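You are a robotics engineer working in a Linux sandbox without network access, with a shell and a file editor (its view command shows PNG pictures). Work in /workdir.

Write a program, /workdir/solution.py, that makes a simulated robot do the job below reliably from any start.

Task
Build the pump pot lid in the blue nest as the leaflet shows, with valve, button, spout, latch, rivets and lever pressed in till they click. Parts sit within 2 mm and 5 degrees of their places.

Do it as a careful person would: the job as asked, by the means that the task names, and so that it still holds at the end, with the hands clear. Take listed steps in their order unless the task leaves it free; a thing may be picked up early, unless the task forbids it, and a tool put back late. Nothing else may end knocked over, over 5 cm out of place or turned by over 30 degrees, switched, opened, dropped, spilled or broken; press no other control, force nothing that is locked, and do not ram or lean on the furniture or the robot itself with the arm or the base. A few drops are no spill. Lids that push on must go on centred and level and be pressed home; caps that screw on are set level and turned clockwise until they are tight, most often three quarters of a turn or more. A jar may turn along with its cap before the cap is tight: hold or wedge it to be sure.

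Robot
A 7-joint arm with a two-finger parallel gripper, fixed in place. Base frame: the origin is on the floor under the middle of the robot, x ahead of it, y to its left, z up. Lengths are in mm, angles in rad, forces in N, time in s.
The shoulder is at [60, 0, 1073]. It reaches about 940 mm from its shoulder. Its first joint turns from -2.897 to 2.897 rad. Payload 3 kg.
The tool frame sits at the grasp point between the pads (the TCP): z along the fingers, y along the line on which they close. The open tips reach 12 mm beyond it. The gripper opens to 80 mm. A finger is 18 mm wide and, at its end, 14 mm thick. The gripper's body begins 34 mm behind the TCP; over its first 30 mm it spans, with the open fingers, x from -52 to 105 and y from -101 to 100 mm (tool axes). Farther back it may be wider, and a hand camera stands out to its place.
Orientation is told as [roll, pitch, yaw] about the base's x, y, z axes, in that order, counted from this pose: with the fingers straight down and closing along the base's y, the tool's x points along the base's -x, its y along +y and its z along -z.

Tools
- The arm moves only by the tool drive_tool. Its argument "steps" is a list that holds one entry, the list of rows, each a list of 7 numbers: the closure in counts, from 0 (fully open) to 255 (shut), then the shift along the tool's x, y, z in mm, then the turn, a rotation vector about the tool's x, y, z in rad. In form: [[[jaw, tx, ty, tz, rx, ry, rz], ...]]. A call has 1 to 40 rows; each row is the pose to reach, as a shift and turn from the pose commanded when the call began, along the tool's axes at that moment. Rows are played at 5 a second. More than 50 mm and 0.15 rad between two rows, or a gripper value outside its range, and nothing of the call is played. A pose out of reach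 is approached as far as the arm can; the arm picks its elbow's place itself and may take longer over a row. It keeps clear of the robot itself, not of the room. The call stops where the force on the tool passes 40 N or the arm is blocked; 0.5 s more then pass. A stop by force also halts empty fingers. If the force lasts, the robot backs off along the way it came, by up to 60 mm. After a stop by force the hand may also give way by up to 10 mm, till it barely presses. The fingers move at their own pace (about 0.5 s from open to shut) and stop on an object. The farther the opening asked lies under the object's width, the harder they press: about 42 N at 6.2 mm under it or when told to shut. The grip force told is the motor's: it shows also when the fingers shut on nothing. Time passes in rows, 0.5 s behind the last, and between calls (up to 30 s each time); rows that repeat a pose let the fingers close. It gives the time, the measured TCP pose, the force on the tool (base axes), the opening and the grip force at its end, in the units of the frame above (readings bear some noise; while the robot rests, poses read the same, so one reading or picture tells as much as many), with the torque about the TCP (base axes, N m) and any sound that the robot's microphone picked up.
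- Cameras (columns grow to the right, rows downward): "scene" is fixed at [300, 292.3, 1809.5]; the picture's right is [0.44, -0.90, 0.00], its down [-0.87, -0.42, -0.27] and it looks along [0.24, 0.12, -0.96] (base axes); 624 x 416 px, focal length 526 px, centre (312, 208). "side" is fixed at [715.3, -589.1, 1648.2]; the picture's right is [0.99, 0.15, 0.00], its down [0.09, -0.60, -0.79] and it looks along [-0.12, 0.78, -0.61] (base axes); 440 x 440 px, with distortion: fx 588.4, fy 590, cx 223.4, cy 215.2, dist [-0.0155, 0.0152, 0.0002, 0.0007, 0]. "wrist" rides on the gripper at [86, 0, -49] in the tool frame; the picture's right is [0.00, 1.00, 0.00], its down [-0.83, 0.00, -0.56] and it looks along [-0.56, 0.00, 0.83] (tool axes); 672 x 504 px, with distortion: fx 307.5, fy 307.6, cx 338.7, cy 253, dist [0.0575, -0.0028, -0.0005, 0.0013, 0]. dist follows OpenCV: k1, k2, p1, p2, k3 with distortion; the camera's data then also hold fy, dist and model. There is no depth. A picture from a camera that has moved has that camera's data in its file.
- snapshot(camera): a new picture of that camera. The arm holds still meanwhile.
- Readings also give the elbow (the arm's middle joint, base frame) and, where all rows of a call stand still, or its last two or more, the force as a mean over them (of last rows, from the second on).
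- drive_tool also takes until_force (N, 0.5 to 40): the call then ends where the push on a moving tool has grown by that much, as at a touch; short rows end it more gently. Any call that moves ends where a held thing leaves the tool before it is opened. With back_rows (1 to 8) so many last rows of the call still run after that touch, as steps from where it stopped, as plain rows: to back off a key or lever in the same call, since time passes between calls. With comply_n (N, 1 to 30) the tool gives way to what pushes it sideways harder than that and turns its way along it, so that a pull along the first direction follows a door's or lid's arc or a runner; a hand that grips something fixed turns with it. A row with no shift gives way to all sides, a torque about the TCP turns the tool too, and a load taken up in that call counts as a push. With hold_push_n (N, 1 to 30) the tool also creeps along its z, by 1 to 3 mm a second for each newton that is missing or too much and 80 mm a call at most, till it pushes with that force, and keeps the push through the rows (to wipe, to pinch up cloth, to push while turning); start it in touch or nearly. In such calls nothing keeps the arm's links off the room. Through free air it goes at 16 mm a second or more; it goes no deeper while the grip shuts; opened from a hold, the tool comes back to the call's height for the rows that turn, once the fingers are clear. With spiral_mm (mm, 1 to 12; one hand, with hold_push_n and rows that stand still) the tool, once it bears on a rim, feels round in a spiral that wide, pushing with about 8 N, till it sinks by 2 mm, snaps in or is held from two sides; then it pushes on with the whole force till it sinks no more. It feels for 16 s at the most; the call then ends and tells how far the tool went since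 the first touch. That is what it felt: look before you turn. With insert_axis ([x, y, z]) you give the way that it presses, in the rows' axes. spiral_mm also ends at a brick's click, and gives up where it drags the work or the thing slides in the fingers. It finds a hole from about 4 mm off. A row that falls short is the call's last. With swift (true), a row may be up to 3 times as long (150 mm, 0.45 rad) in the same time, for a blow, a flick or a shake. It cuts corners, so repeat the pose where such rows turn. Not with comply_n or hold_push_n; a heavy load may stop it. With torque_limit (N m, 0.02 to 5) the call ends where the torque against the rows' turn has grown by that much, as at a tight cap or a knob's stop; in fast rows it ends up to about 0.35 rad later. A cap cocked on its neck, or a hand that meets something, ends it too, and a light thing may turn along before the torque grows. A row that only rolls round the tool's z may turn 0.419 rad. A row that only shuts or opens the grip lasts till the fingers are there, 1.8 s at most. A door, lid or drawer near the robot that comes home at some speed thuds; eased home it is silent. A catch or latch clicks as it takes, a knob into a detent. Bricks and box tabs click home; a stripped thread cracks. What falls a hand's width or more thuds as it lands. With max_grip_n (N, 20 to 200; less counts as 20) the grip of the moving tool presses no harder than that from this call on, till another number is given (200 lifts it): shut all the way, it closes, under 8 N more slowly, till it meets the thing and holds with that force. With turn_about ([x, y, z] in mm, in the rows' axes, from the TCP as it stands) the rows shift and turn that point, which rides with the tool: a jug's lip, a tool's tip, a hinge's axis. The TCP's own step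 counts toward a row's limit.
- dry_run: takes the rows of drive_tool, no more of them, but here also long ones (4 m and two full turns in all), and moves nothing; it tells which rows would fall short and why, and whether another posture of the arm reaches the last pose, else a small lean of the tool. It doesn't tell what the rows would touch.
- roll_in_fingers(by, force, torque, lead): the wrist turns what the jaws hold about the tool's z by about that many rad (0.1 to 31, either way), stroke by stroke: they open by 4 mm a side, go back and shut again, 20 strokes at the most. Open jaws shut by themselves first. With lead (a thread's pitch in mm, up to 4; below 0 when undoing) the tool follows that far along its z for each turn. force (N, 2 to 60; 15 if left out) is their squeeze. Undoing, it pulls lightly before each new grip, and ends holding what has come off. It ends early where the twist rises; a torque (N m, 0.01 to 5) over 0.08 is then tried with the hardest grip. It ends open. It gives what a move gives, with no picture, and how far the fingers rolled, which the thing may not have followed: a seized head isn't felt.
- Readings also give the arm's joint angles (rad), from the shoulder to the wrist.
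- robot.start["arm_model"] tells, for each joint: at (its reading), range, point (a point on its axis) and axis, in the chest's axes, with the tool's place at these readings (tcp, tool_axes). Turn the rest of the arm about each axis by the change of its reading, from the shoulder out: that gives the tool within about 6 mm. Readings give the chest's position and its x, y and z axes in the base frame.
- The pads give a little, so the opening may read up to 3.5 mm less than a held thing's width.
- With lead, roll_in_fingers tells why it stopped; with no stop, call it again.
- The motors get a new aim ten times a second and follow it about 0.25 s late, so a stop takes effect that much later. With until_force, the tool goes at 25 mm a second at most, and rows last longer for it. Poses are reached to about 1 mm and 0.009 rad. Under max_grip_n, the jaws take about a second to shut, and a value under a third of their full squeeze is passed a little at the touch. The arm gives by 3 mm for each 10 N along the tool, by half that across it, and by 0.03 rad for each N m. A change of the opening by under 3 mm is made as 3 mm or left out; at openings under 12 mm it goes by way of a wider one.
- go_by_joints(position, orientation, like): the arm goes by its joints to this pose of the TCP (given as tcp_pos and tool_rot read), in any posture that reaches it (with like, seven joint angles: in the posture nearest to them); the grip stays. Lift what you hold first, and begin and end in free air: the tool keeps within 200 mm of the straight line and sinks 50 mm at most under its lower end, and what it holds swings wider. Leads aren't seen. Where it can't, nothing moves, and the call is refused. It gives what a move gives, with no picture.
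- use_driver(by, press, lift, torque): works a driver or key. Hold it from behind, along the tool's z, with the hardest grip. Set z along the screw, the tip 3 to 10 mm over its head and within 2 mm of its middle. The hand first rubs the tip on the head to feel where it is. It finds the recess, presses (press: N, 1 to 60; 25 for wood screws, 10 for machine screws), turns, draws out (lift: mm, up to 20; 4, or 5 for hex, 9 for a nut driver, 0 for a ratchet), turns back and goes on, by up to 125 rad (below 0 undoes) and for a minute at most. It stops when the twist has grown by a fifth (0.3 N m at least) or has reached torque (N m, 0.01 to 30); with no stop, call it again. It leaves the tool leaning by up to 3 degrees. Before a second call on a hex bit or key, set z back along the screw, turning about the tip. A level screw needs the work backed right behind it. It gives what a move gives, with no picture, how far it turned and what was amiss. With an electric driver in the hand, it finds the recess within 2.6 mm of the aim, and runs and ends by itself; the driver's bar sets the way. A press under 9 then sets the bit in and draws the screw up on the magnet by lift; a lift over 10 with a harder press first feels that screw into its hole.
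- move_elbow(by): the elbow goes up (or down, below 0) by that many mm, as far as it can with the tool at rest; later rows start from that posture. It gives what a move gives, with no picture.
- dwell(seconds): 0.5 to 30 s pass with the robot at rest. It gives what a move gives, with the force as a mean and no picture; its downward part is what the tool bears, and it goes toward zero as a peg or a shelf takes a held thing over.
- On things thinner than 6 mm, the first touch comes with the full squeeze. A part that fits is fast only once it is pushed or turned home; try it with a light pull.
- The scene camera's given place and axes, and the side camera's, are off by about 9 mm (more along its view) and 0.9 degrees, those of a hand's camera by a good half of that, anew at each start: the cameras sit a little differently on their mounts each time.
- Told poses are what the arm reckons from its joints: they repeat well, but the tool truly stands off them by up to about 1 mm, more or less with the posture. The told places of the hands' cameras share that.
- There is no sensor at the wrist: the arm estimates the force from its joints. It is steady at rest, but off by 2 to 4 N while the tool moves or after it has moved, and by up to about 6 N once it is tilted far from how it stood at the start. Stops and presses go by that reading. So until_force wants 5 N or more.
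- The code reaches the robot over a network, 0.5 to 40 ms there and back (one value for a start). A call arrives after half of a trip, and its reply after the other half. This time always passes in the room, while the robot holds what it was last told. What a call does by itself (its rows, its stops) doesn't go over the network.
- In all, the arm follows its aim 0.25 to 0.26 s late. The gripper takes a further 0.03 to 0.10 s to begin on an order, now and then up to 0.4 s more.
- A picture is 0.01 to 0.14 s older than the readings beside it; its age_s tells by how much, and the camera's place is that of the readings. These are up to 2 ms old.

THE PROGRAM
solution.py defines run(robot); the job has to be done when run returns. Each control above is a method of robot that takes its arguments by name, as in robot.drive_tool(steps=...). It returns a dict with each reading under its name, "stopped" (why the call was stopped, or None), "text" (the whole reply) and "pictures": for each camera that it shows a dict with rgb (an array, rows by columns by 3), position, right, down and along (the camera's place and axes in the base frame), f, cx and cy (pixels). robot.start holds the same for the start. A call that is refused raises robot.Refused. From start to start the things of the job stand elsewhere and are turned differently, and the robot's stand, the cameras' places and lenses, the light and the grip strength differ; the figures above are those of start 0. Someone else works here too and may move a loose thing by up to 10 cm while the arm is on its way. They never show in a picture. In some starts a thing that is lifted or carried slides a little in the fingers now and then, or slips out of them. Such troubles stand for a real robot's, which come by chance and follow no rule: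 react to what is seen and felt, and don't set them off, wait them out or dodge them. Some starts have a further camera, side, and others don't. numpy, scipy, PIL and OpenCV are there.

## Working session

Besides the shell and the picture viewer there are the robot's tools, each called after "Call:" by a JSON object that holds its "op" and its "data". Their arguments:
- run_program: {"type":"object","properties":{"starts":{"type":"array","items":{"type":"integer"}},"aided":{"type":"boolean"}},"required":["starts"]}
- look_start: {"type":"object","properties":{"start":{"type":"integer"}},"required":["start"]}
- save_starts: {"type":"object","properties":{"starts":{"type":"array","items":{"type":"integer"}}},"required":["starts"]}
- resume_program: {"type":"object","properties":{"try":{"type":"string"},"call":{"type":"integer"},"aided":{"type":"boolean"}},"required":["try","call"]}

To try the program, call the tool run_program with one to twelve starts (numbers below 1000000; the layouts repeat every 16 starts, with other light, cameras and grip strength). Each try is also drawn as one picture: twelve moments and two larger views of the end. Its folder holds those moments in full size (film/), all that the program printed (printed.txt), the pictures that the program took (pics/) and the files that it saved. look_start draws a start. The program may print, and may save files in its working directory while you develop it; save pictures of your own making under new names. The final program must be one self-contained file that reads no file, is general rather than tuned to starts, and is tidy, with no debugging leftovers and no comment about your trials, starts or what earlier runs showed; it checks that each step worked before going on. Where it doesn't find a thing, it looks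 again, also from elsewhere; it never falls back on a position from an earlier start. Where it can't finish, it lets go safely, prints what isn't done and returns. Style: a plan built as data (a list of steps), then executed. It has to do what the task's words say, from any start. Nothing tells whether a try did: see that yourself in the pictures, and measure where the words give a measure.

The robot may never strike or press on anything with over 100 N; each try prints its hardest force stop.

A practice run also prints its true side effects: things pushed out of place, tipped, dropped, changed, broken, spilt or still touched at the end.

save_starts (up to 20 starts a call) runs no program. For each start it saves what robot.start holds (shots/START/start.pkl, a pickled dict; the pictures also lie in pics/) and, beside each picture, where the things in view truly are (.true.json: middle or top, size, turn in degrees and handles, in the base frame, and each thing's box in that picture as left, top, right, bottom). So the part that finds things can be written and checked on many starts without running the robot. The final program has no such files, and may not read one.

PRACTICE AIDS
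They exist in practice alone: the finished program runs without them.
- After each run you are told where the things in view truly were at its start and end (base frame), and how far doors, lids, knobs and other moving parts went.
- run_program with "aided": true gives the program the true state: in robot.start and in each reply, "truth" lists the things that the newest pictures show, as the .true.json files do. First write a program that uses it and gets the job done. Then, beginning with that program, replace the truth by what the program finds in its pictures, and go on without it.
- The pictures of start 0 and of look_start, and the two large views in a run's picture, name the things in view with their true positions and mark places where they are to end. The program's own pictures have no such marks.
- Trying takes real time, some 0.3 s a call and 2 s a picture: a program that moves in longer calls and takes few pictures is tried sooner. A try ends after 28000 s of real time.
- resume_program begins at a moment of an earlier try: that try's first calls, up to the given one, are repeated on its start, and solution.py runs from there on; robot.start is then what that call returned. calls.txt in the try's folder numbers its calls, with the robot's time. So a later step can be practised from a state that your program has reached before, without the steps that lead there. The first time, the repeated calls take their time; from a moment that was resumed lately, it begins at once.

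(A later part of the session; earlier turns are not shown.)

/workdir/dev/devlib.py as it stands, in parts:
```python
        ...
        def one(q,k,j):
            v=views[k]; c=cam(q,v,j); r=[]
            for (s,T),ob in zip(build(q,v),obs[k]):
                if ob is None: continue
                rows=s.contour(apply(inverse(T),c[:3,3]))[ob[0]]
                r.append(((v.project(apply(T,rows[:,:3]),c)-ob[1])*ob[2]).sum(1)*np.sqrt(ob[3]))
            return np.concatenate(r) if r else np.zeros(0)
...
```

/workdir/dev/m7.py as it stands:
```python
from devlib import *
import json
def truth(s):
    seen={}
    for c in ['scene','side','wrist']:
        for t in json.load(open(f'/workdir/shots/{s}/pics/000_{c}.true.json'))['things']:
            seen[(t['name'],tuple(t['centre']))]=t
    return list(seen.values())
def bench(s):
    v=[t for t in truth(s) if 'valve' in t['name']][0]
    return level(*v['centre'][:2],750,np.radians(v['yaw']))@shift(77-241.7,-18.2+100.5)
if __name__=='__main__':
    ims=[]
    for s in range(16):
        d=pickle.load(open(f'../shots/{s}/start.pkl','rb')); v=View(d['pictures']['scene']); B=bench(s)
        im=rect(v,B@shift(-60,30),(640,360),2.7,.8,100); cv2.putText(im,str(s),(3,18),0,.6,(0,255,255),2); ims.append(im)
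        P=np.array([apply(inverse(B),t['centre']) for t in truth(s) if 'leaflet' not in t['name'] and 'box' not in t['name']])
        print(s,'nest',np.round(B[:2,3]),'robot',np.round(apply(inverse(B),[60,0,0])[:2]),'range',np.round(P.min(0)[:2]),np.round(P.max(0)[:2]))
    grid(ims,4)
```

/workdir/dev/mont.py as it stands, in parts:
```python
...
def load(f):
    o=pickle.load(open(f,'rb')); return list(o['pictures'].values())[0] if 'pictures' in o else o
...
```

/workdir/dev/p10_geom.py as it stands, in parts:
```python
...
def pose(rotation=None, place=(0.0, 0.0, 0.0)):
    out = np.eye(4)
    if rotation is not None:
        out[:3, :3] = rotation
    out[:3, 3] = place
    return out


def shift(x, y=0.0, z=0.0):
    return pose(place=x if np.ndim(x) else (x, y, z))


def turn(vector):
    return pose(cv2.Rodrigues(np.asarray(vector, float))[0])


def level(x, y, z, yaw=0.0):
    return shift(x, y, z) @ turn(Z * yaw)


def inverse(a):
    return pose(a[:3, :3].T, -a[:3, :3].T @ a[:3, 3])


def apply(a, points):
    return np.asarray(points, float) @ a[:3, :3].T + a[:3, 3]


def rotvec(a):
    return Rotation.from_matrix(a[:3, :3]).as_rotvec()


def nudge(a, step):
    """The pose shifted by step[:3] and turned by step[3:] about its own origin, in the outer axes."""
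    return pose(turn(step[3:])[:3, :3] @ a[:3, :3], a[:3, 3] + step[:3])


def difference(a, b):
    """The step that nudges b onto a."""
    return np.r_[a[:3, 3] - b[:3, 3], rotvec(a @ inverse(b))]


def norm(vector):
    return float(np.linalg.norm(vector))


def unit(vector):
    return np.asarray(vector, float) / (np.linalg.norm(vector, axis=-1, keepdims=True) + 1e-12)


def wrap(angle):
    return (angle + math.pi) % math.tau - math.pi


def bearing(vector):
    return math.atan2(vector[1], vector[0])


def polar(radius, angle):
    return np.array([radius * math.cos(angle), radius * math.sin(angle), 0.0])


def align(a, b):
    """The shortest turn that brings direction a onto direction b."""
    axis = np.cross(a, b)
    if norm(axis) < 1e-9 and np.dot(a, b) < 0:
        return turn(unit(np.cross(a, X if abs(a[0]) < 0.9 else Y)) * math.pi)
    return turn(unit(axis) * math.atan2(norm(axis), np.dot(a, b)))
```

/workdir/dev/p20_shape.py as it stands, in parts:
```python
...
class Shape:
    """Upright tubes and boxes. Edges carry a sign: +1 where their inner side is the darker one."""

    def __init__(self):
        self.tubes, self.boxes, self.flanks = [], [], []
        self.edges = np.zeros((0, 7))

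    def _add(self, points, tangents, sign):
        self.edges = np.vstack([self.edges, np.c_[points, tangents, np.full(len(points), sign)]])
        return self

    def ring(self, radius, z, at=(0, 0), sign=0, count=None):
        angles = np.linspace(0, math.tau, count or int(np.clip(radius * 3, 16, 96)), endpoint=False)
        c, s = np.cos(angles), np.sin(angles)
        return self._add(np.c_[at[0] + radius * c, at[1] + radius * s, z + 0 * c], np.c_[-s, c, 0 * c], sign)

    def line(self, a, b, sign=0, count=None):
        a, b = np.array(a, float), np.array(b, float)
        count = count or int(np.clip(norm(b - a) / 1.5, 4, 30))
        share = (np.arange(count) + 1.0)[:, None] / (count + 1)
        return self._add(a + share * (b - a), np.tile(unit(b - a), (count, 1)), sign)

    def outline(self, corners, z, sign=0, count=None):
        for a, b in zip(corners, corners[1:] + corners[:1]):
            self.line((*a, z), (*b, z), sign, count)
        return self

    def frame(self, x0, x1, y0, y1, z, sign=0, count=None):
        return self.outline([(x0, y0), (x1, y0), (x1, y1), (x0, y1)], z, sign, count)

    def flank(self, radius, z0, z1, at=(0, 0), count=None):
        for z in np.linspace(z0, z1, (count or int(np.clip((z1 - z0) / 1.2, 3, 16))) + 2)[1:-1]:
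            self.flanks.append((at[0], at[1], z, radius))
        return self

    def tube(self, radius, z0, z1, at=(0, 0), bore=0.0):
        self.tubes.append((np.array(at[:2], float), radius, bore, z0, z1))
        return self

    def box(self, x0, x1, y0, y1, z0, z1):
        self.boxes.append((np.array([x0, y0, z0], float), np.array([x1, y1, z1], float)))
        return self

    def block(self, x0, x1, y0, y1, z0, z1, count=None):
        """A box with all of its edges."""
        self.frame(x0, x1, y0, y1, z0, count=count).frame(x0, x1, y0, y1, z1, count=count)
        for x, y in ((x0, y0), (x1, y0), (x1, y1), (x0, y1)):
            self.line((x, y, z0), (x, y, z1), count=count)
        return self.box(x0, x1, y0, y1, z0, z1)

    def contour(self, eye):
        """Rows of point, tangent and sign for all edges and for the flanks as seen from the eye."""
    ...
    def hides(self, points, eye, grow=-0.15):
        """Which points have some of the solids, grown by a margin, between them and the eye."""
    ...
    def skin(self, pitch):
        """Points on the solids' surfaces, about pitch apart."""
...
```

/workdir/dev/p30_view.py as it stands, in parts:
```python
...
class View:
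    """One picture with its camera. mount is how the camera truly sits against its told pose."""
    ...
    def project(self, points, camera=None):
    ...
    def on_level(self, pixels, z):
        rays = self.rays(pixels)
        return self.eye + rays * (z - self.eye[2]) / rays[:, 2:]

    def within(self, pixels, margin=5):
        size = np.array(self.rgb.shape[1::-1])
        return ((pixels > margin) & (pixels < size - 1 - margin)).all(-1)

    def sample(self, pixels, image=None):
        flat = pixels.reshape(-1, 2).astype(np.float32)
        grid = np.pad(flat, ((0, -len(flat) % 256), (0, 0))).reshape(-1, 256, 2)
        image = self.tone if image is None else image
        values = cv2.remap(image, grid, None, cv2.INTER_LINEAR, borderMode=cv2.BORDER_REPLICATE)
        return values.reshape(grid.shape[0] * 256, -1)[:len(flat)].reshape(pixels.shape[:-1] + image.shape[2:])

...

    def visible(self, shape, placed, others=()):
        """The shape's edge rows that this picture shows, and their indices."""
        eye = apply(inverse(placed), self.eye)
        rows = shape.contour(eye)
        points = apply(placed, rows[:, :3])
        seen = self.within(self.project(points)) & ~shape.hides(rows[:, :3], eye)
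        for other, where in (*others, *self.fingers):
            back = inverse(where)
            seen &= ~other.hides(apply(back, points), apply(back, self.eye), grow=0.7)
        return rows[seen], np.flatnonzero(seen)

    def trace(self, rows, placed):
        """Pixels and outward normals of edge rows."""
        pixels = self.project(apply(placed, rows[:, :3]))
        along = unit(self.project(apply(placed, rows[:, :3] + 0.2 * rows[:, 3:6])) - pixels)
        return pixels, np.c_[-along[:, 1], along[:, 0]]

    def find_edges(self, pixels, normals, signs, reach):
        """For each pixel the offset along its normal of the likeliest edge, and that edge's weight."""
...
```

View /tmp/a.png

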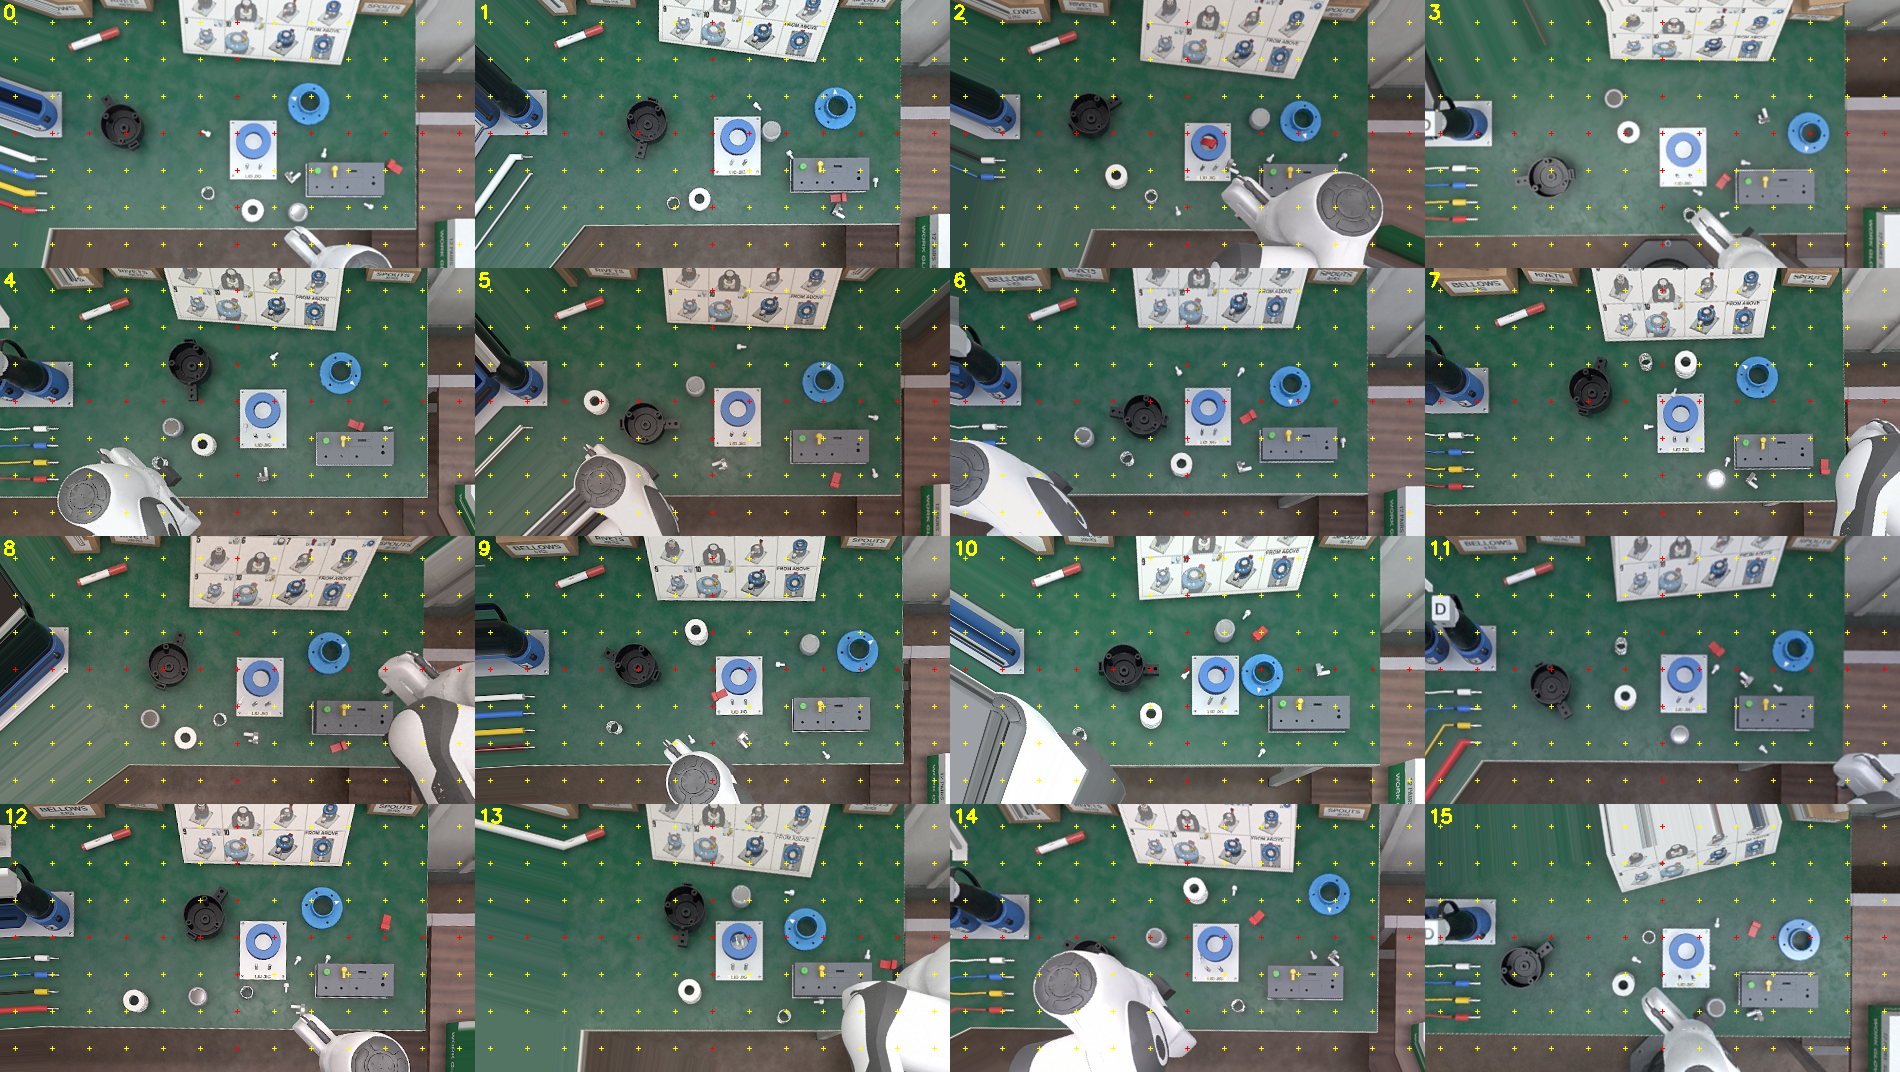

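```bash
cd /workdir/dev; cat >> p30_view.py <<'E'


def ramp(value, low, high):
    return np.clip((value - low) / (high - low), 0.0, 1.0)


def colour_share(rgb, colour):
    """How much, from 0 to 1, each pixel is of the named colour."""
    r, g, b = np.moveaxis(rgb, -1, 0)
    high, low = rgb.max(-1), rgb.min(-1)
    scale = high + 15.0
    if colour == "red":
        return ramp((r - np.maximum(g, b)) / scale, 0.2, 0.36)
    if colour == "yellow":
        return ramp((np.minimum(r, g + 20) - b) / scale, 0.2, 0.36) * ramp(g / (r + 1), 0.55, 0.7)
    if colour == "blue":
        return ramp((b - r) / scale, 0.14, 0.28) * ramp((b - g) / scale, 0.0, 0.1)
    if colour == "green":
        return ramp((g - np.maximum(r, b)) / scale, 0.15, 0.28) * ramp((r - b) / scale, -0.14, -0.07) * ramp(g, 50, 80)
    if colour == "bench":
        return ramp((g - r) / scale, 0.04, 0.11) * ramp((g - b) / scale, -0.06, 0.0)
    if colour == "dark":
        return ramp((g - r) / scale, 0.16, 0.07) * ramp(high, 125, 85) * ramp((high - low) / scale, 0.32, 0.2)
    return ramp((high - low) / scale, 0.28, 0.16) * ramp(low, 75, 120)


def adjust(sights, spread, reaches):
    """Finds the state that lays model edges on picture edges.

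    sights(state) lists (view, camera pose, shape, shape's pose, things in the way);
    spread is how far each entry of the state is expected to be from 0.
    """
    spread = np.asarray(spread, float)
    state = np.zeros(len(spread))
    for reach in reaches:
        marks = []
        for view, camera, shape, placed, others in sights(state):
            view.pose = camera
            rows, _ = view.visible(shape, placed, others)
            if len(rows) == 0:
                marks.append(None)
                continue
            pixels, normals = view.trace(rows, placed)
            offset, weight = view.find_edges(pixels, normals, rows[:, 6], reach)
            marks.append((rows[:, :3], pixels + offset[:, None] * normals, normals, weight))
        if all(mark is None for mark in marks):
            break

        def misses(at):
            return np.concatenate([((view.project(apply(placed, mark[0]), camera) - mark[1]) * mark[2]).sum(1)
                                   for (view, camera, _, placed, _), mark in zip(sights(at), marks) if mark])

        weight = np.concatenate([mark[3] for mark in marks if mark])
        miss = misses(state)
        slopes = np.stack([misses(state + step) - miss for step in np.eye(len(state)) * 1e-4], 1) / 1e-4
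        change = np.zeros(len(state))
        for width in (0.8, 0.5, 0.3, 0.25):
            trust = weight / (1 + ((miss + slopes @ change) / (width * reach)) ** 2) / (0.3 * reach + 0.5) ** 2
            change = -np.linalg.solve(slopes.T @ (slopes * trust[:, None]) + np.diag(spread ** -2.0),
                                      slopes.T @ (trust * miss) + state / spread ** 2)
        state = state + change
    return state


def fit(views, part, placed, spread, others=(), reaches=(5, 3, 2, 2), axes=None):
    """The part's pose, refined; spread holds for shifts and turns about its middle, in the given axes."""
    pivot = pose(None if axes is None else axes[:3, :3], apply(placed, part.middle))
    held = inverse(pivot) @ placed

    def moved(state):
        return pivot @ nudge(np.eye(4), state) @ held

    return moved(adjust(lambda s: [(v, v.pose, part.shape, moved(s), others) for v in views], spread, reaches))


def agreement(views, part, placed, others=()):
    """How well, from 0 to 1, the pictures show the part there: its edges times its colours."""
    edges, colours = [], []
    for view in views:
        rows, _ = view.visible(part.shape, placed, others)
        if len(rows) < 12:
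            continue
        offset, weight = view.find_edges(*view.trace(rows, placed), rows[:, 6], 2)
        edges.append(weight * np.exp(-0.5 * (offset / 0.9) ** 2))
        for colour, points in part.paint:
            points = apply(placed, points)
            pixels = view.project(points[view.open_to(points, others)])
            if len(pixels):
                colours.append(colour_share(view.sample(pixels, view.rgb), colour))
    if not edges or not colours:
        return 0.0
    return float(np.concatenate(edges).mean() * np.concatenate(colours).mean())


def edge_maps(tone):
    """For eight directions, how much of an edge facing that way lies at or beside each pixel."""
    gx, gy = (cv2.Sobel(tone, cv2.CV_32F, *order, scale=0.125) for order in ((1, 0), (0, 1)))
    xx, xy, yy = (gx * gx).sum(2), (gx * gy).sum(2), (gy * gy).sum(2)
    strength = ramp(np.sqrt(xx + yy), 2.0, 12.0)
    maps = []
    for angle in np.arange(8) * math.pi / 8:
        c, s = math.cos(angle), math.sin(angle)
        facing = ((c * c * xx + 2 * c * s * xy + s * s * yy) / (xx + yy + 1e-6)) ** 4
        maps.append(cv2.GaussianBlur((strength * facing).astype(np.float32), (0, 0), 0.7))
    return np.array(maps)


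def match(view, part, guesses, radius, others=(), keep=4):
    """Slides each guessed pose across the picture by up to radius; gives the best as (guess, pixel of its middle)."""
    middle = apply(guesses[0], part.middle)
    per_mm = view.focal[0] / norm(middle - view.eye)
    zoom = min(1.0, 30.0 / (part.radius * per_mm))
    slide = int(math.ceil(radius * per_mm * zoom))
    half = slide + int(1.5 * part.radius * per_mm * zoom) + 4
    corner = view.project(middle) - half / zoom
    grid = corner + np.stack(np.meshgrid(*[np.arange(2 * half + 1)] * 2), -1) / zoom
    inside = view.within(grid, 0)
    maps = edge_maps(view.sample(grid, cv2.GaussianBlur(view.tone, (0, 0), 0.4 / zoom))) * inside
    rgb = view.sample(grid, view.rgb)
    shares = {colour: colour_share(rgb, colour) * inside for colour, _ in part.paint}
    steps = np.stack(np.meshgrid(*[np.arange(-slide, slide + 1)] * 2), -1).reshape(-1, 2)
    steps = steps[np.hypot(*steps.T) <= slide + 0.5]
    side = 2 * half + 1

    def cells(pixels):
        spot = np.clip(np.rint((pixels - corner) * zoom).astype(int), slide, side - 1 - slide)
        return (spot[:, 1] * side + spot[:, 0])[:, None] + steps[:, 1] * side + steps[:, 0]

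    found = []
    for guess in guesses:
        rows, _ = view.visible(part.shape, guess, others)
        if len(rows) < 12:
            continue
        rows = rows[::1 + len(rows) // 160]
        pixels, normals = view.trace(rows, guess)
        facing = np.rint(np.arctan2(normals[:, 1], normals[:, 0]) * 8 / math.pi).astype(int) % 8
        edges = maps.ravel()[facing[:, None] * side * side + cells(pixels)].mean(0)
        colours = np.concatenate([shares[colour].ravel()[cells(view.project(apply(guess, points)))]
                                  for colour, points in part.paint]).mean(0)
        merit = edges * (0.15 + colours)
        best = merit.argmax()
        found.append((merit[best], guess, view.project(apply(guess, part.middle)) + steps[best] / zoom))
    chosen = []
    for _, guess, pixel in sorted(found, key=lambda entry: -entry[0]):
        if len(chosen) < keep and all(part.angle_between(guess, other) > 0.35 for other, _ in chosen):
            chosen.append((guess, pixel))
    return chosen
E
python3 - <<'E'
s=open('p30_view.py').read()
old=s[s.index('    def visible('):s.index('    def trace(')]
new='''    def open_to(self, points, others):
        """Which points lie in the picture with neither the fingers nor the other things before them."""
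        seen = self.within(self.project(points))
        for other, where in (*others, *self.fingers):
            back = inverse(where)
            seen &= ~other.hides(apply(back, points), apply(back, self.eye), other.blur)
        return seen

    def visible(self, shape, placed, others=()):
        """The shape's edge rows that this picture shows, and their indices."""
        eye = apply(inverse(placed), self.eye)
        rows = shape.contour(eye)
        seen = ~shape.hides(rows[:, :3], eye) & self.open_to(apply(placed, rows[:, :3]), others)
        return rows[seen], np.flatnonzero(seen)

'''
open('p30_view.py','w').write(s.replace(old,new))
s=open('p20_shape.py').read()
s=s.replace('''    def __init__(self):
        self.tubes,''','''    def __init__(self, blur=-0.4):
        self.blur = blur
        self.tubes,''')
s=s.replace('''+1 where their inner side is the darker one."""''','''+1 where their inner side is the darker one.

    blur is the margin by which the solids are grown where they hide another thing.
    """''')
open('p20_shape.py','w').write(s)
E
cat > p40_parts.py <<'E'


# ---------------------------------------------------------------------------
# The jig, the rack and the parts. Each part's z points up once it is built in,
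# and its -y toward the spout.
# ---------------------------------------------------------------------------

PLATE_TOP, NEST_TOP, RACK_TOP = 8.0, 26.0, 30.2
RIVET_PLACES = [polar(42, math.radians(degrees))[:2] for degrees in (60, 180, 300)]
RACK_HOLES = [(-77, -22), (-37, -22), (3, -22)]


def circle_points(radius, z, count=12):
    return np.array([polar(radius, k * math.tau / count) + Z * z for k in range(count)])


def line_points(a, b, count=6):
    return np.linspace(np.array(a, float), np.array(b, float), count)


class Part:
    """A shape with its colours and the ways in which it rests on a flat top.

    rests are turns of the part; the first is the way in which it usually lies.
    """

    def __init__(self, name, shape, paint, rests=(np.eye(4),), round_=False):
        self.name, self.shape, self.paint, self.round = name, shape, paint, round_
        self.skin = shape.skin(3.0)
        self.middle = (self.skin.min(0) + self.skin.max(0)) / 2
        self.radius = float(np.linalg.norm(self.skin - self.middle, axis=1).max())
        self.rests = []
        for rest in rests:
            middle = apply(rest, self.middle)
            self.rests.append(shift(-middle[0], -middle[1], -apply(rest, self.skin)[:, 2].min()) @ rest)

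    def angle_between(self, a, b):
        if self.round:
            return math.acos(np.clip(a[:3, 2] @ b[:3, 2], -1, 1))
        return norm(rotvec(a @ inverse(b)))

    def resting_poses(self, place, rests=None, count=60):
        """All the ways to rest with its middle over this place of a top."""
        return [level(*place, yaw) @ rest for rest in rests or self.rests
                for yaw in ([0.0] if self.round and abs(rest[2, 2]) > 0.9 else np.arange(count) * math.tau / count)]


UPRIGHT, UPSIDE_DOWN = np.eye(4), turn(X * math.pi)
ON_FRONT, ON_BACK = turn(X * math.pi / 2), turn(X * -math.pi / 2)
ON_RIGHT, ON_LEFT = turn(Y * math.pi / 2), turn(Y * -math.pi / 2)


def make_jig():
    shape = Shape().box(-62, 62, -98, 58, 0, PLATE_TOP).frame(-61.7, 61.7, -97.8, 57.6, PLATE_TOP)
    shape.tube(46, PLATE_TOP, NEST_TOP - 0.7, bore=22.6).ring(46, NEST_TOP - 0.7).ring(46, PLATE_TOP + 0.05)
    shape.flank(46, 9, 25).ring(22.6, PLATE_TOP + 0.05)
    for x in (-17, 17):
        shape.tube(4.5, PLATE_TOP, 47, (x, -68)).flank(4.45, 12, 42, (x, -68), 10)
    plate = np.array([(x, y, PLATE_TOP) for x in (-54, -40, 40, 54) for y in (-80, -60, 44)])
    return Part("jig", shape, [("blue", circle_points(34, NEST_TOP)), ("pale", plate)])


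def make_rack():
    shape = Shape().box(-99, 99, -42, 42, 0, RACK_TOP).box(-102, 102, -45, 45, 0, 4)
    shape.frame(-98.9, 98.9, -41.9, 41.9, RACK_TOP).frame(6.35, 27.65, 17, 23, RACK_TOP, 1)
    for at, radius in [(hole, 3.45) for hole in RACK_HOLES] + [((71, -12), 4.95), ((71, 4), 3.45)]:
        shape.ring(radius, RACK_TOP, at, 1, 20)
    top = np.array([(x, y, RACK_TOP) for x in (-57, -15, 45, 88) for y in (-33, -5, 33)])
    return Part("rack", shape, [("grey", top)])


def make_housing():
    shape = Shape().tube(51.7, 18, 58, bore=49.3).tube(51.7, 18, 20).tube(22, 0, 18).tube(11.7, 20, 28, bore=4.5)
    shape.ring(51.4, 58).ring(49.3, 58, sign=1).flank(51.8, 22, 55).ring(11.6, 28.05, sign=-1).ring(30.1, 23.7, count=40)
    for at in RIVET_PLACES:
        shape.tube(7, 20, 58, at, bore=4.2).ring(7, 58.05, at, -1, 24).ring(3.35, 57, at, 1, 14)
    shape.box(-12, 12, -91, -51, 22, 38).outline([(-12, -55), (-12, -90.9), (12, -90.9), (12, -55)], 38.05, count=16)
    shape.edges = shape.edges[:-16]
    shape.ring(4.8, 38.05, (0, -81), 1, 20).ring(3.35, 38.05, (0, -65), 1, 16)
    shape.line((-12, -91, 22), (-12, -55, 22), count=8).line((12, -91, 22), (12, -55, 22), count=8)
    shape.box(-12.8, 12.8, 51, 63.5, 22, 48).outline([(12.8, 53), (12.8, 63.5), (-12.8, 63.5), (-12.8, 53)], 48.05, count=10)
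    shape.edges = shape.edges[:-10]
    shape.frame(-10.5, 10.5, 55.3, 61.6, 48.05, 1, 7)
    body = np.vstack([circle_points(46, 45), circle_points(25, 25, 8), line_points((0, -58, 30), (0, -86, 30), 8)])
    return Part("housing", shape, [("dark", body)])


def make_cover():
    shape = Shape().tube(55, 0, 7.5, bore=52.3).tube(55, 7.5, 9.6, bore=26.2).tube(29.4, 9.6, 28.4, bore=26.2)
    shape.ring(55, 9.5).ring(55, 0.7).ring(29.4, 28.3).ring(26.2, 28.3).flank(29.4, 12, 27, count=8).ring(26.2, 8.7, sign=1)
    for at in RIVET_PLACES:
        shape.ring(3.3, 10.1, at, 1, 20)
    shape.frame(38.85, 45.15, -3.15, 3.15, 10.1, 1, 6).outline([(0, -50.2), (5.6, -37), (-5.6, -37)], 10.1, -1, 12)
    arrow = np.array([(x, y, 10.1) for x, y in ((0, -39), (0, -41), (0, -43), (-1.5, -39.5), (1.5, -39.5))])
    return Part("cover", shape, [("blue", circle_points(49, 10, 14)), ("pale", arrow)])


def make_valve():
    shape = Shape().tube(9, 0, 11.2).tube(7.5, 11.2, 12.7).tube(4.5, -10, 0)
    shape.ring(9, 0.05).ring(9, 11.2).ring(7.5, 12.7).ring(2.1, 12.7, sign=1, count=10).flank(9, 0, 11).flank(4.5, -9, 0)
    shape.ring(3.7, -10)
    return Part("valve", shape, [("green", circle_points(5, 6, 8))], [ON_RIGHT, UPSIDE_DOWN], True)


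def make_spring():
    shape = Shape(blur=-3).tube(16.8, 0, 32, bore=14.8).ring(16.6, 30.7).ring(16.6, 1.3)
    return Part("spring", shape, [("wire", np.vstack([circle_points(15.8, z, 16) for z in (1, 31)]))],
                [UPRIGHT, ON_RIGHT], True)


def make_bellows():
    shape = Shape().tube(28, 0, 39.2).ring(28, 39).ring(28, 1.2).flank(28, 3, 37).ring(12.3, 39.6, sign=1)
    return Part("bellows", shape, [("pale", np.vstack([circle_points(21, 38), circle_points(24, 10, 8)]))],
                [UPRIGHT, ON_RIGHT], True)


def make_button():
    shape = Shape().tube(25, 0, 18.6).tube(18, 18.6, 21.7).tube(11.5, -7, 0)
    shape.ring(25.1, 18.6).ring(25.1, 0.3).flank(25.1, 1, 18, count=8).ring(17.8, 21.8)
    return Part("button", shape, [("grey", circle_points(21.5, 19))], [UPRIGHT, ON_RIGHT, UPSIDE_DOWN], True)


def make_spout():
    shape = Shape().box(-11, 11, -3.5, 24, 0, 12).box(-5, 5, -9, -3.5, 0, 12)
    shape.tube(4.5, -23.3, 0).tube(3.2, -24.8, -23.3).flank(4.5, -23, -1).ring(3.1, -24.8)
    shape.tube(3, -9.6, 0, (0, 16)).tube(1.9, -10.8, -9.6, (0, 16)).flank(3, -9.6, -0.5, (0, 16)).ring(1.9, -10.8, (0, 16))
    shape.ring(4.5, -23.3).ring(3, -9.6, (0, 16), count=10)
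    for x in (-11, 11):
        shape.line((x, -2, 0.3), (x, 23, 0.3), count=9).line((x, -2, 11.7), (x, 23, 11.7), count=9)
        shape.line((x, 23.6, 0), (x, 23.6, 12), count=5)
    pins = np.vstack([line_points((0, 0, -8), (0, 0, -22)), line_points((0, 16, -5), (0, 16, -9), 3)])
    return Part("spout", shape, [("pale", pins)], [ON_RIGHT, ON_LEFT, UPSIDE_DOWN, ON_BACK])


def make_latch():
    shape = Shape().block(-9.9, 9.9, -2.4, 2.4, -27, 0).block(-11.6, 11.6, -2.4, 10.7, 0, 12.5)
    body = np.vstack([line_points((x, 0, -24), (x, 0, -3), 4) for x in (-6, 6)] + [line_points((-8, 4, 6), (8, 4, 6), 4)])
    return Part("latch", shape, [("red", body)], [ON_FRONT, ON_BACK, ON_RIGHT, ON_LEFT, UPSIDE_DOWN])


def make_rivet():
    shape = Shape().tube(6.5, 0, 8.4).tube(4.9, 8.4, 10.1).tube(3, -12.5, 0).tube(1.6, -14.1, -12.5)
    shape.flank(6.5, 0, 8.4, count=8).ring(6.5, 0, count=24).ring(4.9, 10.1).ring(6.5, 8.4, count=12)
    shape.flank(3, -12.5, 0, count=10).ring(1.6, -14.1, count=10)
    body = np.vstack([line_points((0, 0, -11), (0, 0, -3), 4), circle_points(3, 5, 5)])
    return Part("rivet", shape, [("pale", body)], [ON_RIGHT, UPSIDE_DOWN], True)


def make_lever():
    shape = Shape().tube(7.5, 0, 12.4).tube(6.1, 12.4, 13.9).ring(7.5, 0.05).ring(7.5, 12.4).ring(6.1, 13.9)
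    shape.flank(7.5, 0, 12.4).block(-4, 4, -22.2, -6.5, 0.8, 10.2).block(-2.9, 2.9, -2.9, 2.9, -9, 0, 3)
    body = np.vstack([circle_points(4, 7, 6), line_points((0, -9, 6), (0, -19, 6), 4)])
    return Part("lever", shape, [("yellow", body)], [ON_RIGHT, ON_LEFT, UPSIDE_DOWN])


JIG, RACK = make_jig(), make_rack()
HOUSING, VALVE, SPRING, BELLOWS, BUTTON = make_housing(), make_valve(), make_spring(), make_bellows(), make_button()
SPOUT, LATCH, COVER, RIVET, LEVER = make_spout(), make_latch(), make_cover(), make_rivet(), make_lever()
E
python3 - <<'E'
s=open('/workdir/dev/p30_view.py').read()
s=s.replace('''    return ramp((high - low) / scale, 0.28, 0.16) * ramp(low, 75, 120)
''','''    if colour == "wire":
        return ramp((g - r) / scale, 0.35, 0.15)
    if colour == "grey":
        return ramp((high - low) / scale, 0.3, 0.2) * ramp((g - np.maximum(r, b)) / scale, 0.08, 0.03) * ramp(low, 30, 55)
    return ramp((high - low) / scale, 0.28, 0.16) * ramp(low, 75, 120)
''')
open('/workdir/dev/p30_view.py','w').write(s)
E
cat > p50_arm.py <<'E'


# ---------------------------------------------------------------------------
# The arm
# ---------------------------------------------------------------------------

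FINGERS_DOWN = np.diag([-1.0, 1.0, -1.0, 1.0])
FULL_OPENING = 80.0
TIP = 12.0


class Trouble(Exception):
    """A step did not go as it should."""


def tool_pose(place, yaw, lean=0.0):
    """Fingers down at this yaw; a lean above 0 lifts the side of the camera."""
    return level(*place, yaw) @ turn(Y * lean) @ FINGERS_DOWN


def finger_shape(opening, blur=1.0):
    shape = Shape(blur)
    for side in (-1, 1):
        for half, inner, outer, z0, z1 in ((9, 0, 14, -6, TIP), (9.5, 7, 21, -14, -6), (10.5, 12, 27, -24, -14),
                                           (10.5, 2, 27, -38, -24)):
            shape.box(-half, half, *sorted((side * (opening / 2 + inner), side * (opening / 2 + outer))), z0, z1)
    return shape


def finger_edges(opening):
    """The lines of the fingertips that the hand's camera sees against any background."""
    shape = Shape()
    for side in (-1, 1):
        for a, b in (((9.1, -5), (9.1, 8)), ((14, -5), (14, 8)), ((9.6, 9.6), (13.5, 9.6)), ((1.5, 9.3), (8, 9.3)),
                     ((16, -6.7), (25.5, -20.7))):
            shape.line((9, side * (opening / 2 + a[0]), a[1]), (9, side * (opening / 2 + b[0]), b[1]), count=10)
    return shape


def make_hand_body():
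    shape = Shape().box(-22, 22, -101, 101, -50, -35).box(-32, 32, -102, 102, -100, -50)
    shape.box(-52, -22, -24, 24, -85, -44).box(74, 97, -22, 22, -76, -44).box(32, 105, -22, 22, -90, -62)
    return shape.tube(46, -165, -100).box(30, 85, -75, 75, -160, -108).tube(62, -280, -165)


HAND_BODY = make_hand_body().skin(8.0)


class Kinematics:
    """The arm's joints, to foresee whether a pose is in easy reach and where the wrist then is."""

    def __init__(self, start):
        model = start["arm_model"]
        chest = pose(np.array(start["chest axes"], float).T, start["chest position"])
        self.home = np.array(model["at"])
        self.low, self.high = np.array(model["range"]).T
        self.points = apply(chest, model["point"])
        self.axes = unit(np.array(model["axis"]) @ chest[:3, :3].T)
        self.tool = chest @ pose(Rotation.from_matrix(np.array(model["tool_axes"]).T).as_matrix(), model["tcp"])
        self.shoulder = self.points[0]

    def forward(self, joints):
        chain, points, axes = np.eye(4), [], []
        for point, axis, angle in zip(self.points, self.axes, joints - self.home):
            points.append(chain[:3, :3] @ point + chain[:3, 3])
            axes.append(chain[:3, :3] @ axis)
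            rotation = cv2.Rodrigues(axis * angle)[0]
            chain = chain @ pose(rotation, point - rotation @ point)
        return chain @ self.tool, np.array(points), np.array(axes)

    def split(self, tool):
        """The tool's swing away from straight down, and its yaw within the turn that the wrist allows."""
        swing = align(-Z, tool[:3, 2])
        yaw = bearing(-(swing[:3, :3].T @ tool[:3, 0]))
        middle = bearing(tool[:3, 3] - self.shoulder) + math.pi / 4
        return rotvec(swing), middle + wrap(yaw - middle)

    def posture(self, tool):
        """How far the nearest joint is from its limit with the elbow up (rad), and the wrist's middle."""
        heading = bearing(tool[:3, 3] - self.shoulder)
        joints = np.array([heading, 0.4, 0.0, 2.0, 0.0, 0.8, heading - self.split(tool)[1]])
        for _ in range(25):
            reached, points, axes = self.forward(joints)
            error = np.r_[(tool[:3, 3] - reached[:3, 3]) / 300, cv2.Rodrigues(tool[:3, :3] @ reached[:3, :3].T)[0][:, 0]]
            if norm(error) < 0.003:
                elbow_bend = joints[3] - 0.55
                return min(np.minimum(joints - self.low, self.high - joints).min(), elbow_bend), points[5]
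            free = [0, 1, 3, 4, 5, 6]
            slopes = np.c_[np.cross(axes, reached[:3, 3] - points) / 300, axes].T[:, free]
            step = np.linalg.solve(slopes.T @ slopes + 0.002 * np.eye(6), slopes.T @ error)
            joints[free] += step * min(1.0, 0.5 / norm(step))
        return -1.0, tool[:3, 3]


class Arm:
    """Moves the tool. Every call starts from the measured pose, so small errors don't add up."""

    def __init__(self, robot):
        self.robot = robot
        self.model = Kinematics(robot.start)
        self.jaw = self.counts(robot.start["gripper_width"])
        self.heard = ""
        self._read(robot.start)

    @staticmethod
    def counts(opening):
        return float(np.clip(round(255 * (1 - opening / FULL_OPENING)), 0, 255))

    def _read(self, reply):
        self.reply = reply
        self.at = pose(Rotation.from_euler("xyz", reply["tool_rot"]).as_matrix(), reply["tcp_pos"]) @ FINGERS_DOWN
        self.force = np.array(reply["wrist_force"], float)
        self.opening = float(reply["gripper_width"])
        self.stopped = bool(reply["stopped"])
        self.fell_short = "out of reach" in reply["text"]
        self.heard += " ".join(line for line in reply["text"].lower().splitlines() if "sound" in line or "heard" in line)

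    def rows(self, poses):
        local = [inverse(self.at) @ goal for goal in poses]
        return [[[self.jaw, *map(float, step[:3, 3]), *map(float, rotvec(step))] for step in local]]

    def play(self, poses, **options):
        self._read(self.robot.drive_tool(steps=self.rows(poses), **options))

    def between(self, a, b, step=45.0, angle=0.13):
        """Poses on the straight way from a to b, the wrist turning the way that its range allows."""
        (swing_a, yaw_a), (swing_b, yaw_b) = self.model.split(a), self.model.split(b)
        turned = math.hypot(yaw_b - yaw_a, norm(swing_b - swing_a)) * 1.1
        count = int(max(1, math.ceil(norm(b[:3, 3] - a[:3, 3]) / step), math.ceil(turned / angle)))
        return [shift(a[:3, 3] + share * (b[:3, 3] - a[:3, 3])) @ turn(swing_a + share * (swing_b - swing_a))
                @ tool_pose((0, 0, 0), yaw_a + share * (yaw_b - yaw_a)) for share in np.arange(1, count + 1) / count]

    def route(self, goals, step=45.0):
        poses = [self.at]
        for goal in goals:
            poses += self.between(poses[-1], goal, step)
        return poses[1:]

    def move(self, *goals, step=45.0, opening=None, **options):
        """Goes through the goals; True unless it was stopped or fell short."""
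        if opening is not None:
            self.jaw = self.counts(opening)
        poses = self.route(goals, step)
        while poses:
            count, turned, last = 0, 0.0, self.at
            while count < min(len(poses), 40) and turned < 2.8:
                turned += norm(rotvec(inverse(last) @ poses[count]))
                last, count = poses[count], count + 1
            self.play(poses[:count], **options)
            if self.stopped or self.fell_short:
                return False
            poses = poses[count:] and self.between(self.at, poses[count], step) + poses[count + 1:]
        return True

    def set_jaws(self, opening, **options):
        self.jaw = self.counts(opening)
        self.play([self.at], **options)
E
cat > t3.py <<'E'
from devlib import *
from m7 import bench
import time
for s in range(16):
    d=pickle.load(open(f'../shots/{s}/start.pkl','rb')); v=View(d['pictures']['scene']); t=time.time()
    share=cv2.GaussianBlur(colour_share(v.rgb,'blue'),(0,0),1)
    n,lab,st,cen=cv2.connectedComponentsWithStats((share>.5).astype(np.uint8))
    res=[]
    for k in range(1,n):
        c=v.on_level(cen[k],750+NEST_TOP)[0]; area=st[k,4]*(norm(c-v.eye)/v.focal[0])**2
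        if not 2000<area<9000: continue
        for g,px in match(v,JIG,[level(c[0],c[1],750,a) for a in np.arange(72)*math.tau/72],20,keep=2):
            m=apply(g,JIG.middle); g=shift(v.on_level(px,m[2])[0]-m)@g
            T=fit([v],JIG,g,[20,20,10,.005,.005,.2],reaches=(3,2,2)); res.append((agreement([v],JIG,T),T))
    res.sort(key=lambda r:-r[0])
    print(s,np.round([r[0] for r in res[:4]],2),np.round(difference(res[0][1],bench(s))[[0,1,2,5]],2),round(time.time()-t,2))
K=Kinematics(d); t=time.time()
for p,y,l in (([344,493,889],np.pi/4,0),([607,447,843],np.pi/4,.55),([280,528,766],np.radians(135),np.radians(55)),([450,250,800],np.pi/4,-.7)): print(K.posture(tool_pose(p,y,l)))
print(time.time()-t, len(HAND_BODY))
E
python3 t3.py
```

```text
0 [0.92 0.5  0.31 0.28] [-11.35  14.2   12.3   -0.  ] 0.65
1 [0.96 0.49 0.39 0.32] [13.32  6.08  8.53  0.  ] 0.47
2 [0.89 0.54 0.48 0.33] [-3.2   4.87 -5.13 -0.01] 0.7
3 [0.98 0.56 0.44 0.31] [-1.193e+01 -3.530e+00  8.820e+00  1.000e-02] 0.5
4 [0.96 0.49 0.39 0.34] [ 9.39 -6.56  8.77  0.  ] 0.67
5 [0.95 0.51 0.35 0.34] [ 8.83 -0.69  7.7   0.  ] 0.65
6 [0.94 0.52 0.33 0.3 ] [  5.73  11.96 -11.67   0.  ] 0.63
7 [0.91 0.49 0.33 0.3 ] [-1.679e+01 -1.350e+00  1.261e+01  1.000e-02] 0.54
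8 [0.94 0.44 0.36 0.35] [-2.100e+00  2.360e+00  1.108e+01 -1.000e-02] 0.66
9 [0.94 0.44 0.34 0.21] [ 1.171e+01 -5.460e+00  7.480e+00  1.000e-02] 0.49
10 [0.95 0.51 0.36 0.35] [ 7.87 -8.05 14.56 -0.  ] 0.65
11 [0.92 0.51 0.36 0.35] [ 5.43  9.98 -1.21 -0.01] 0.5
12 [0.95 0.46 0.3  0.17] [ 1.591e+01  3.380e+00  4.800e+00 -1.000e-02] 0.45
13 [0.94 0.49 0.14 0.13] [  8.13 -11.55  14.91  -0.  ] 0.31
14 [0.93 0.5  0.07 0.01] [ 1.892e+01 -5.410e+00 -3.370e+00 -1.000e-02] 0.32
15 [0.95 0.53 0.38 0.24] [ 1.110e+00 -1.450e+00  1.437e+01 -1.000e-02] 0.6
(np.float64(0.8847428874750487), array([ 300.14251537,  416.71056791, 1096.04924446]))
(-1.0, array([607., 447., 843.]))
(np.float64(0.8315570890401177), array([160.19924914, 585.70713873, 947.44415067]))
(np.float64(-0.2574955356427818), array([303.7412048 , 112.15417747, 901.83789613]))
0.029874324798583984 3730
```

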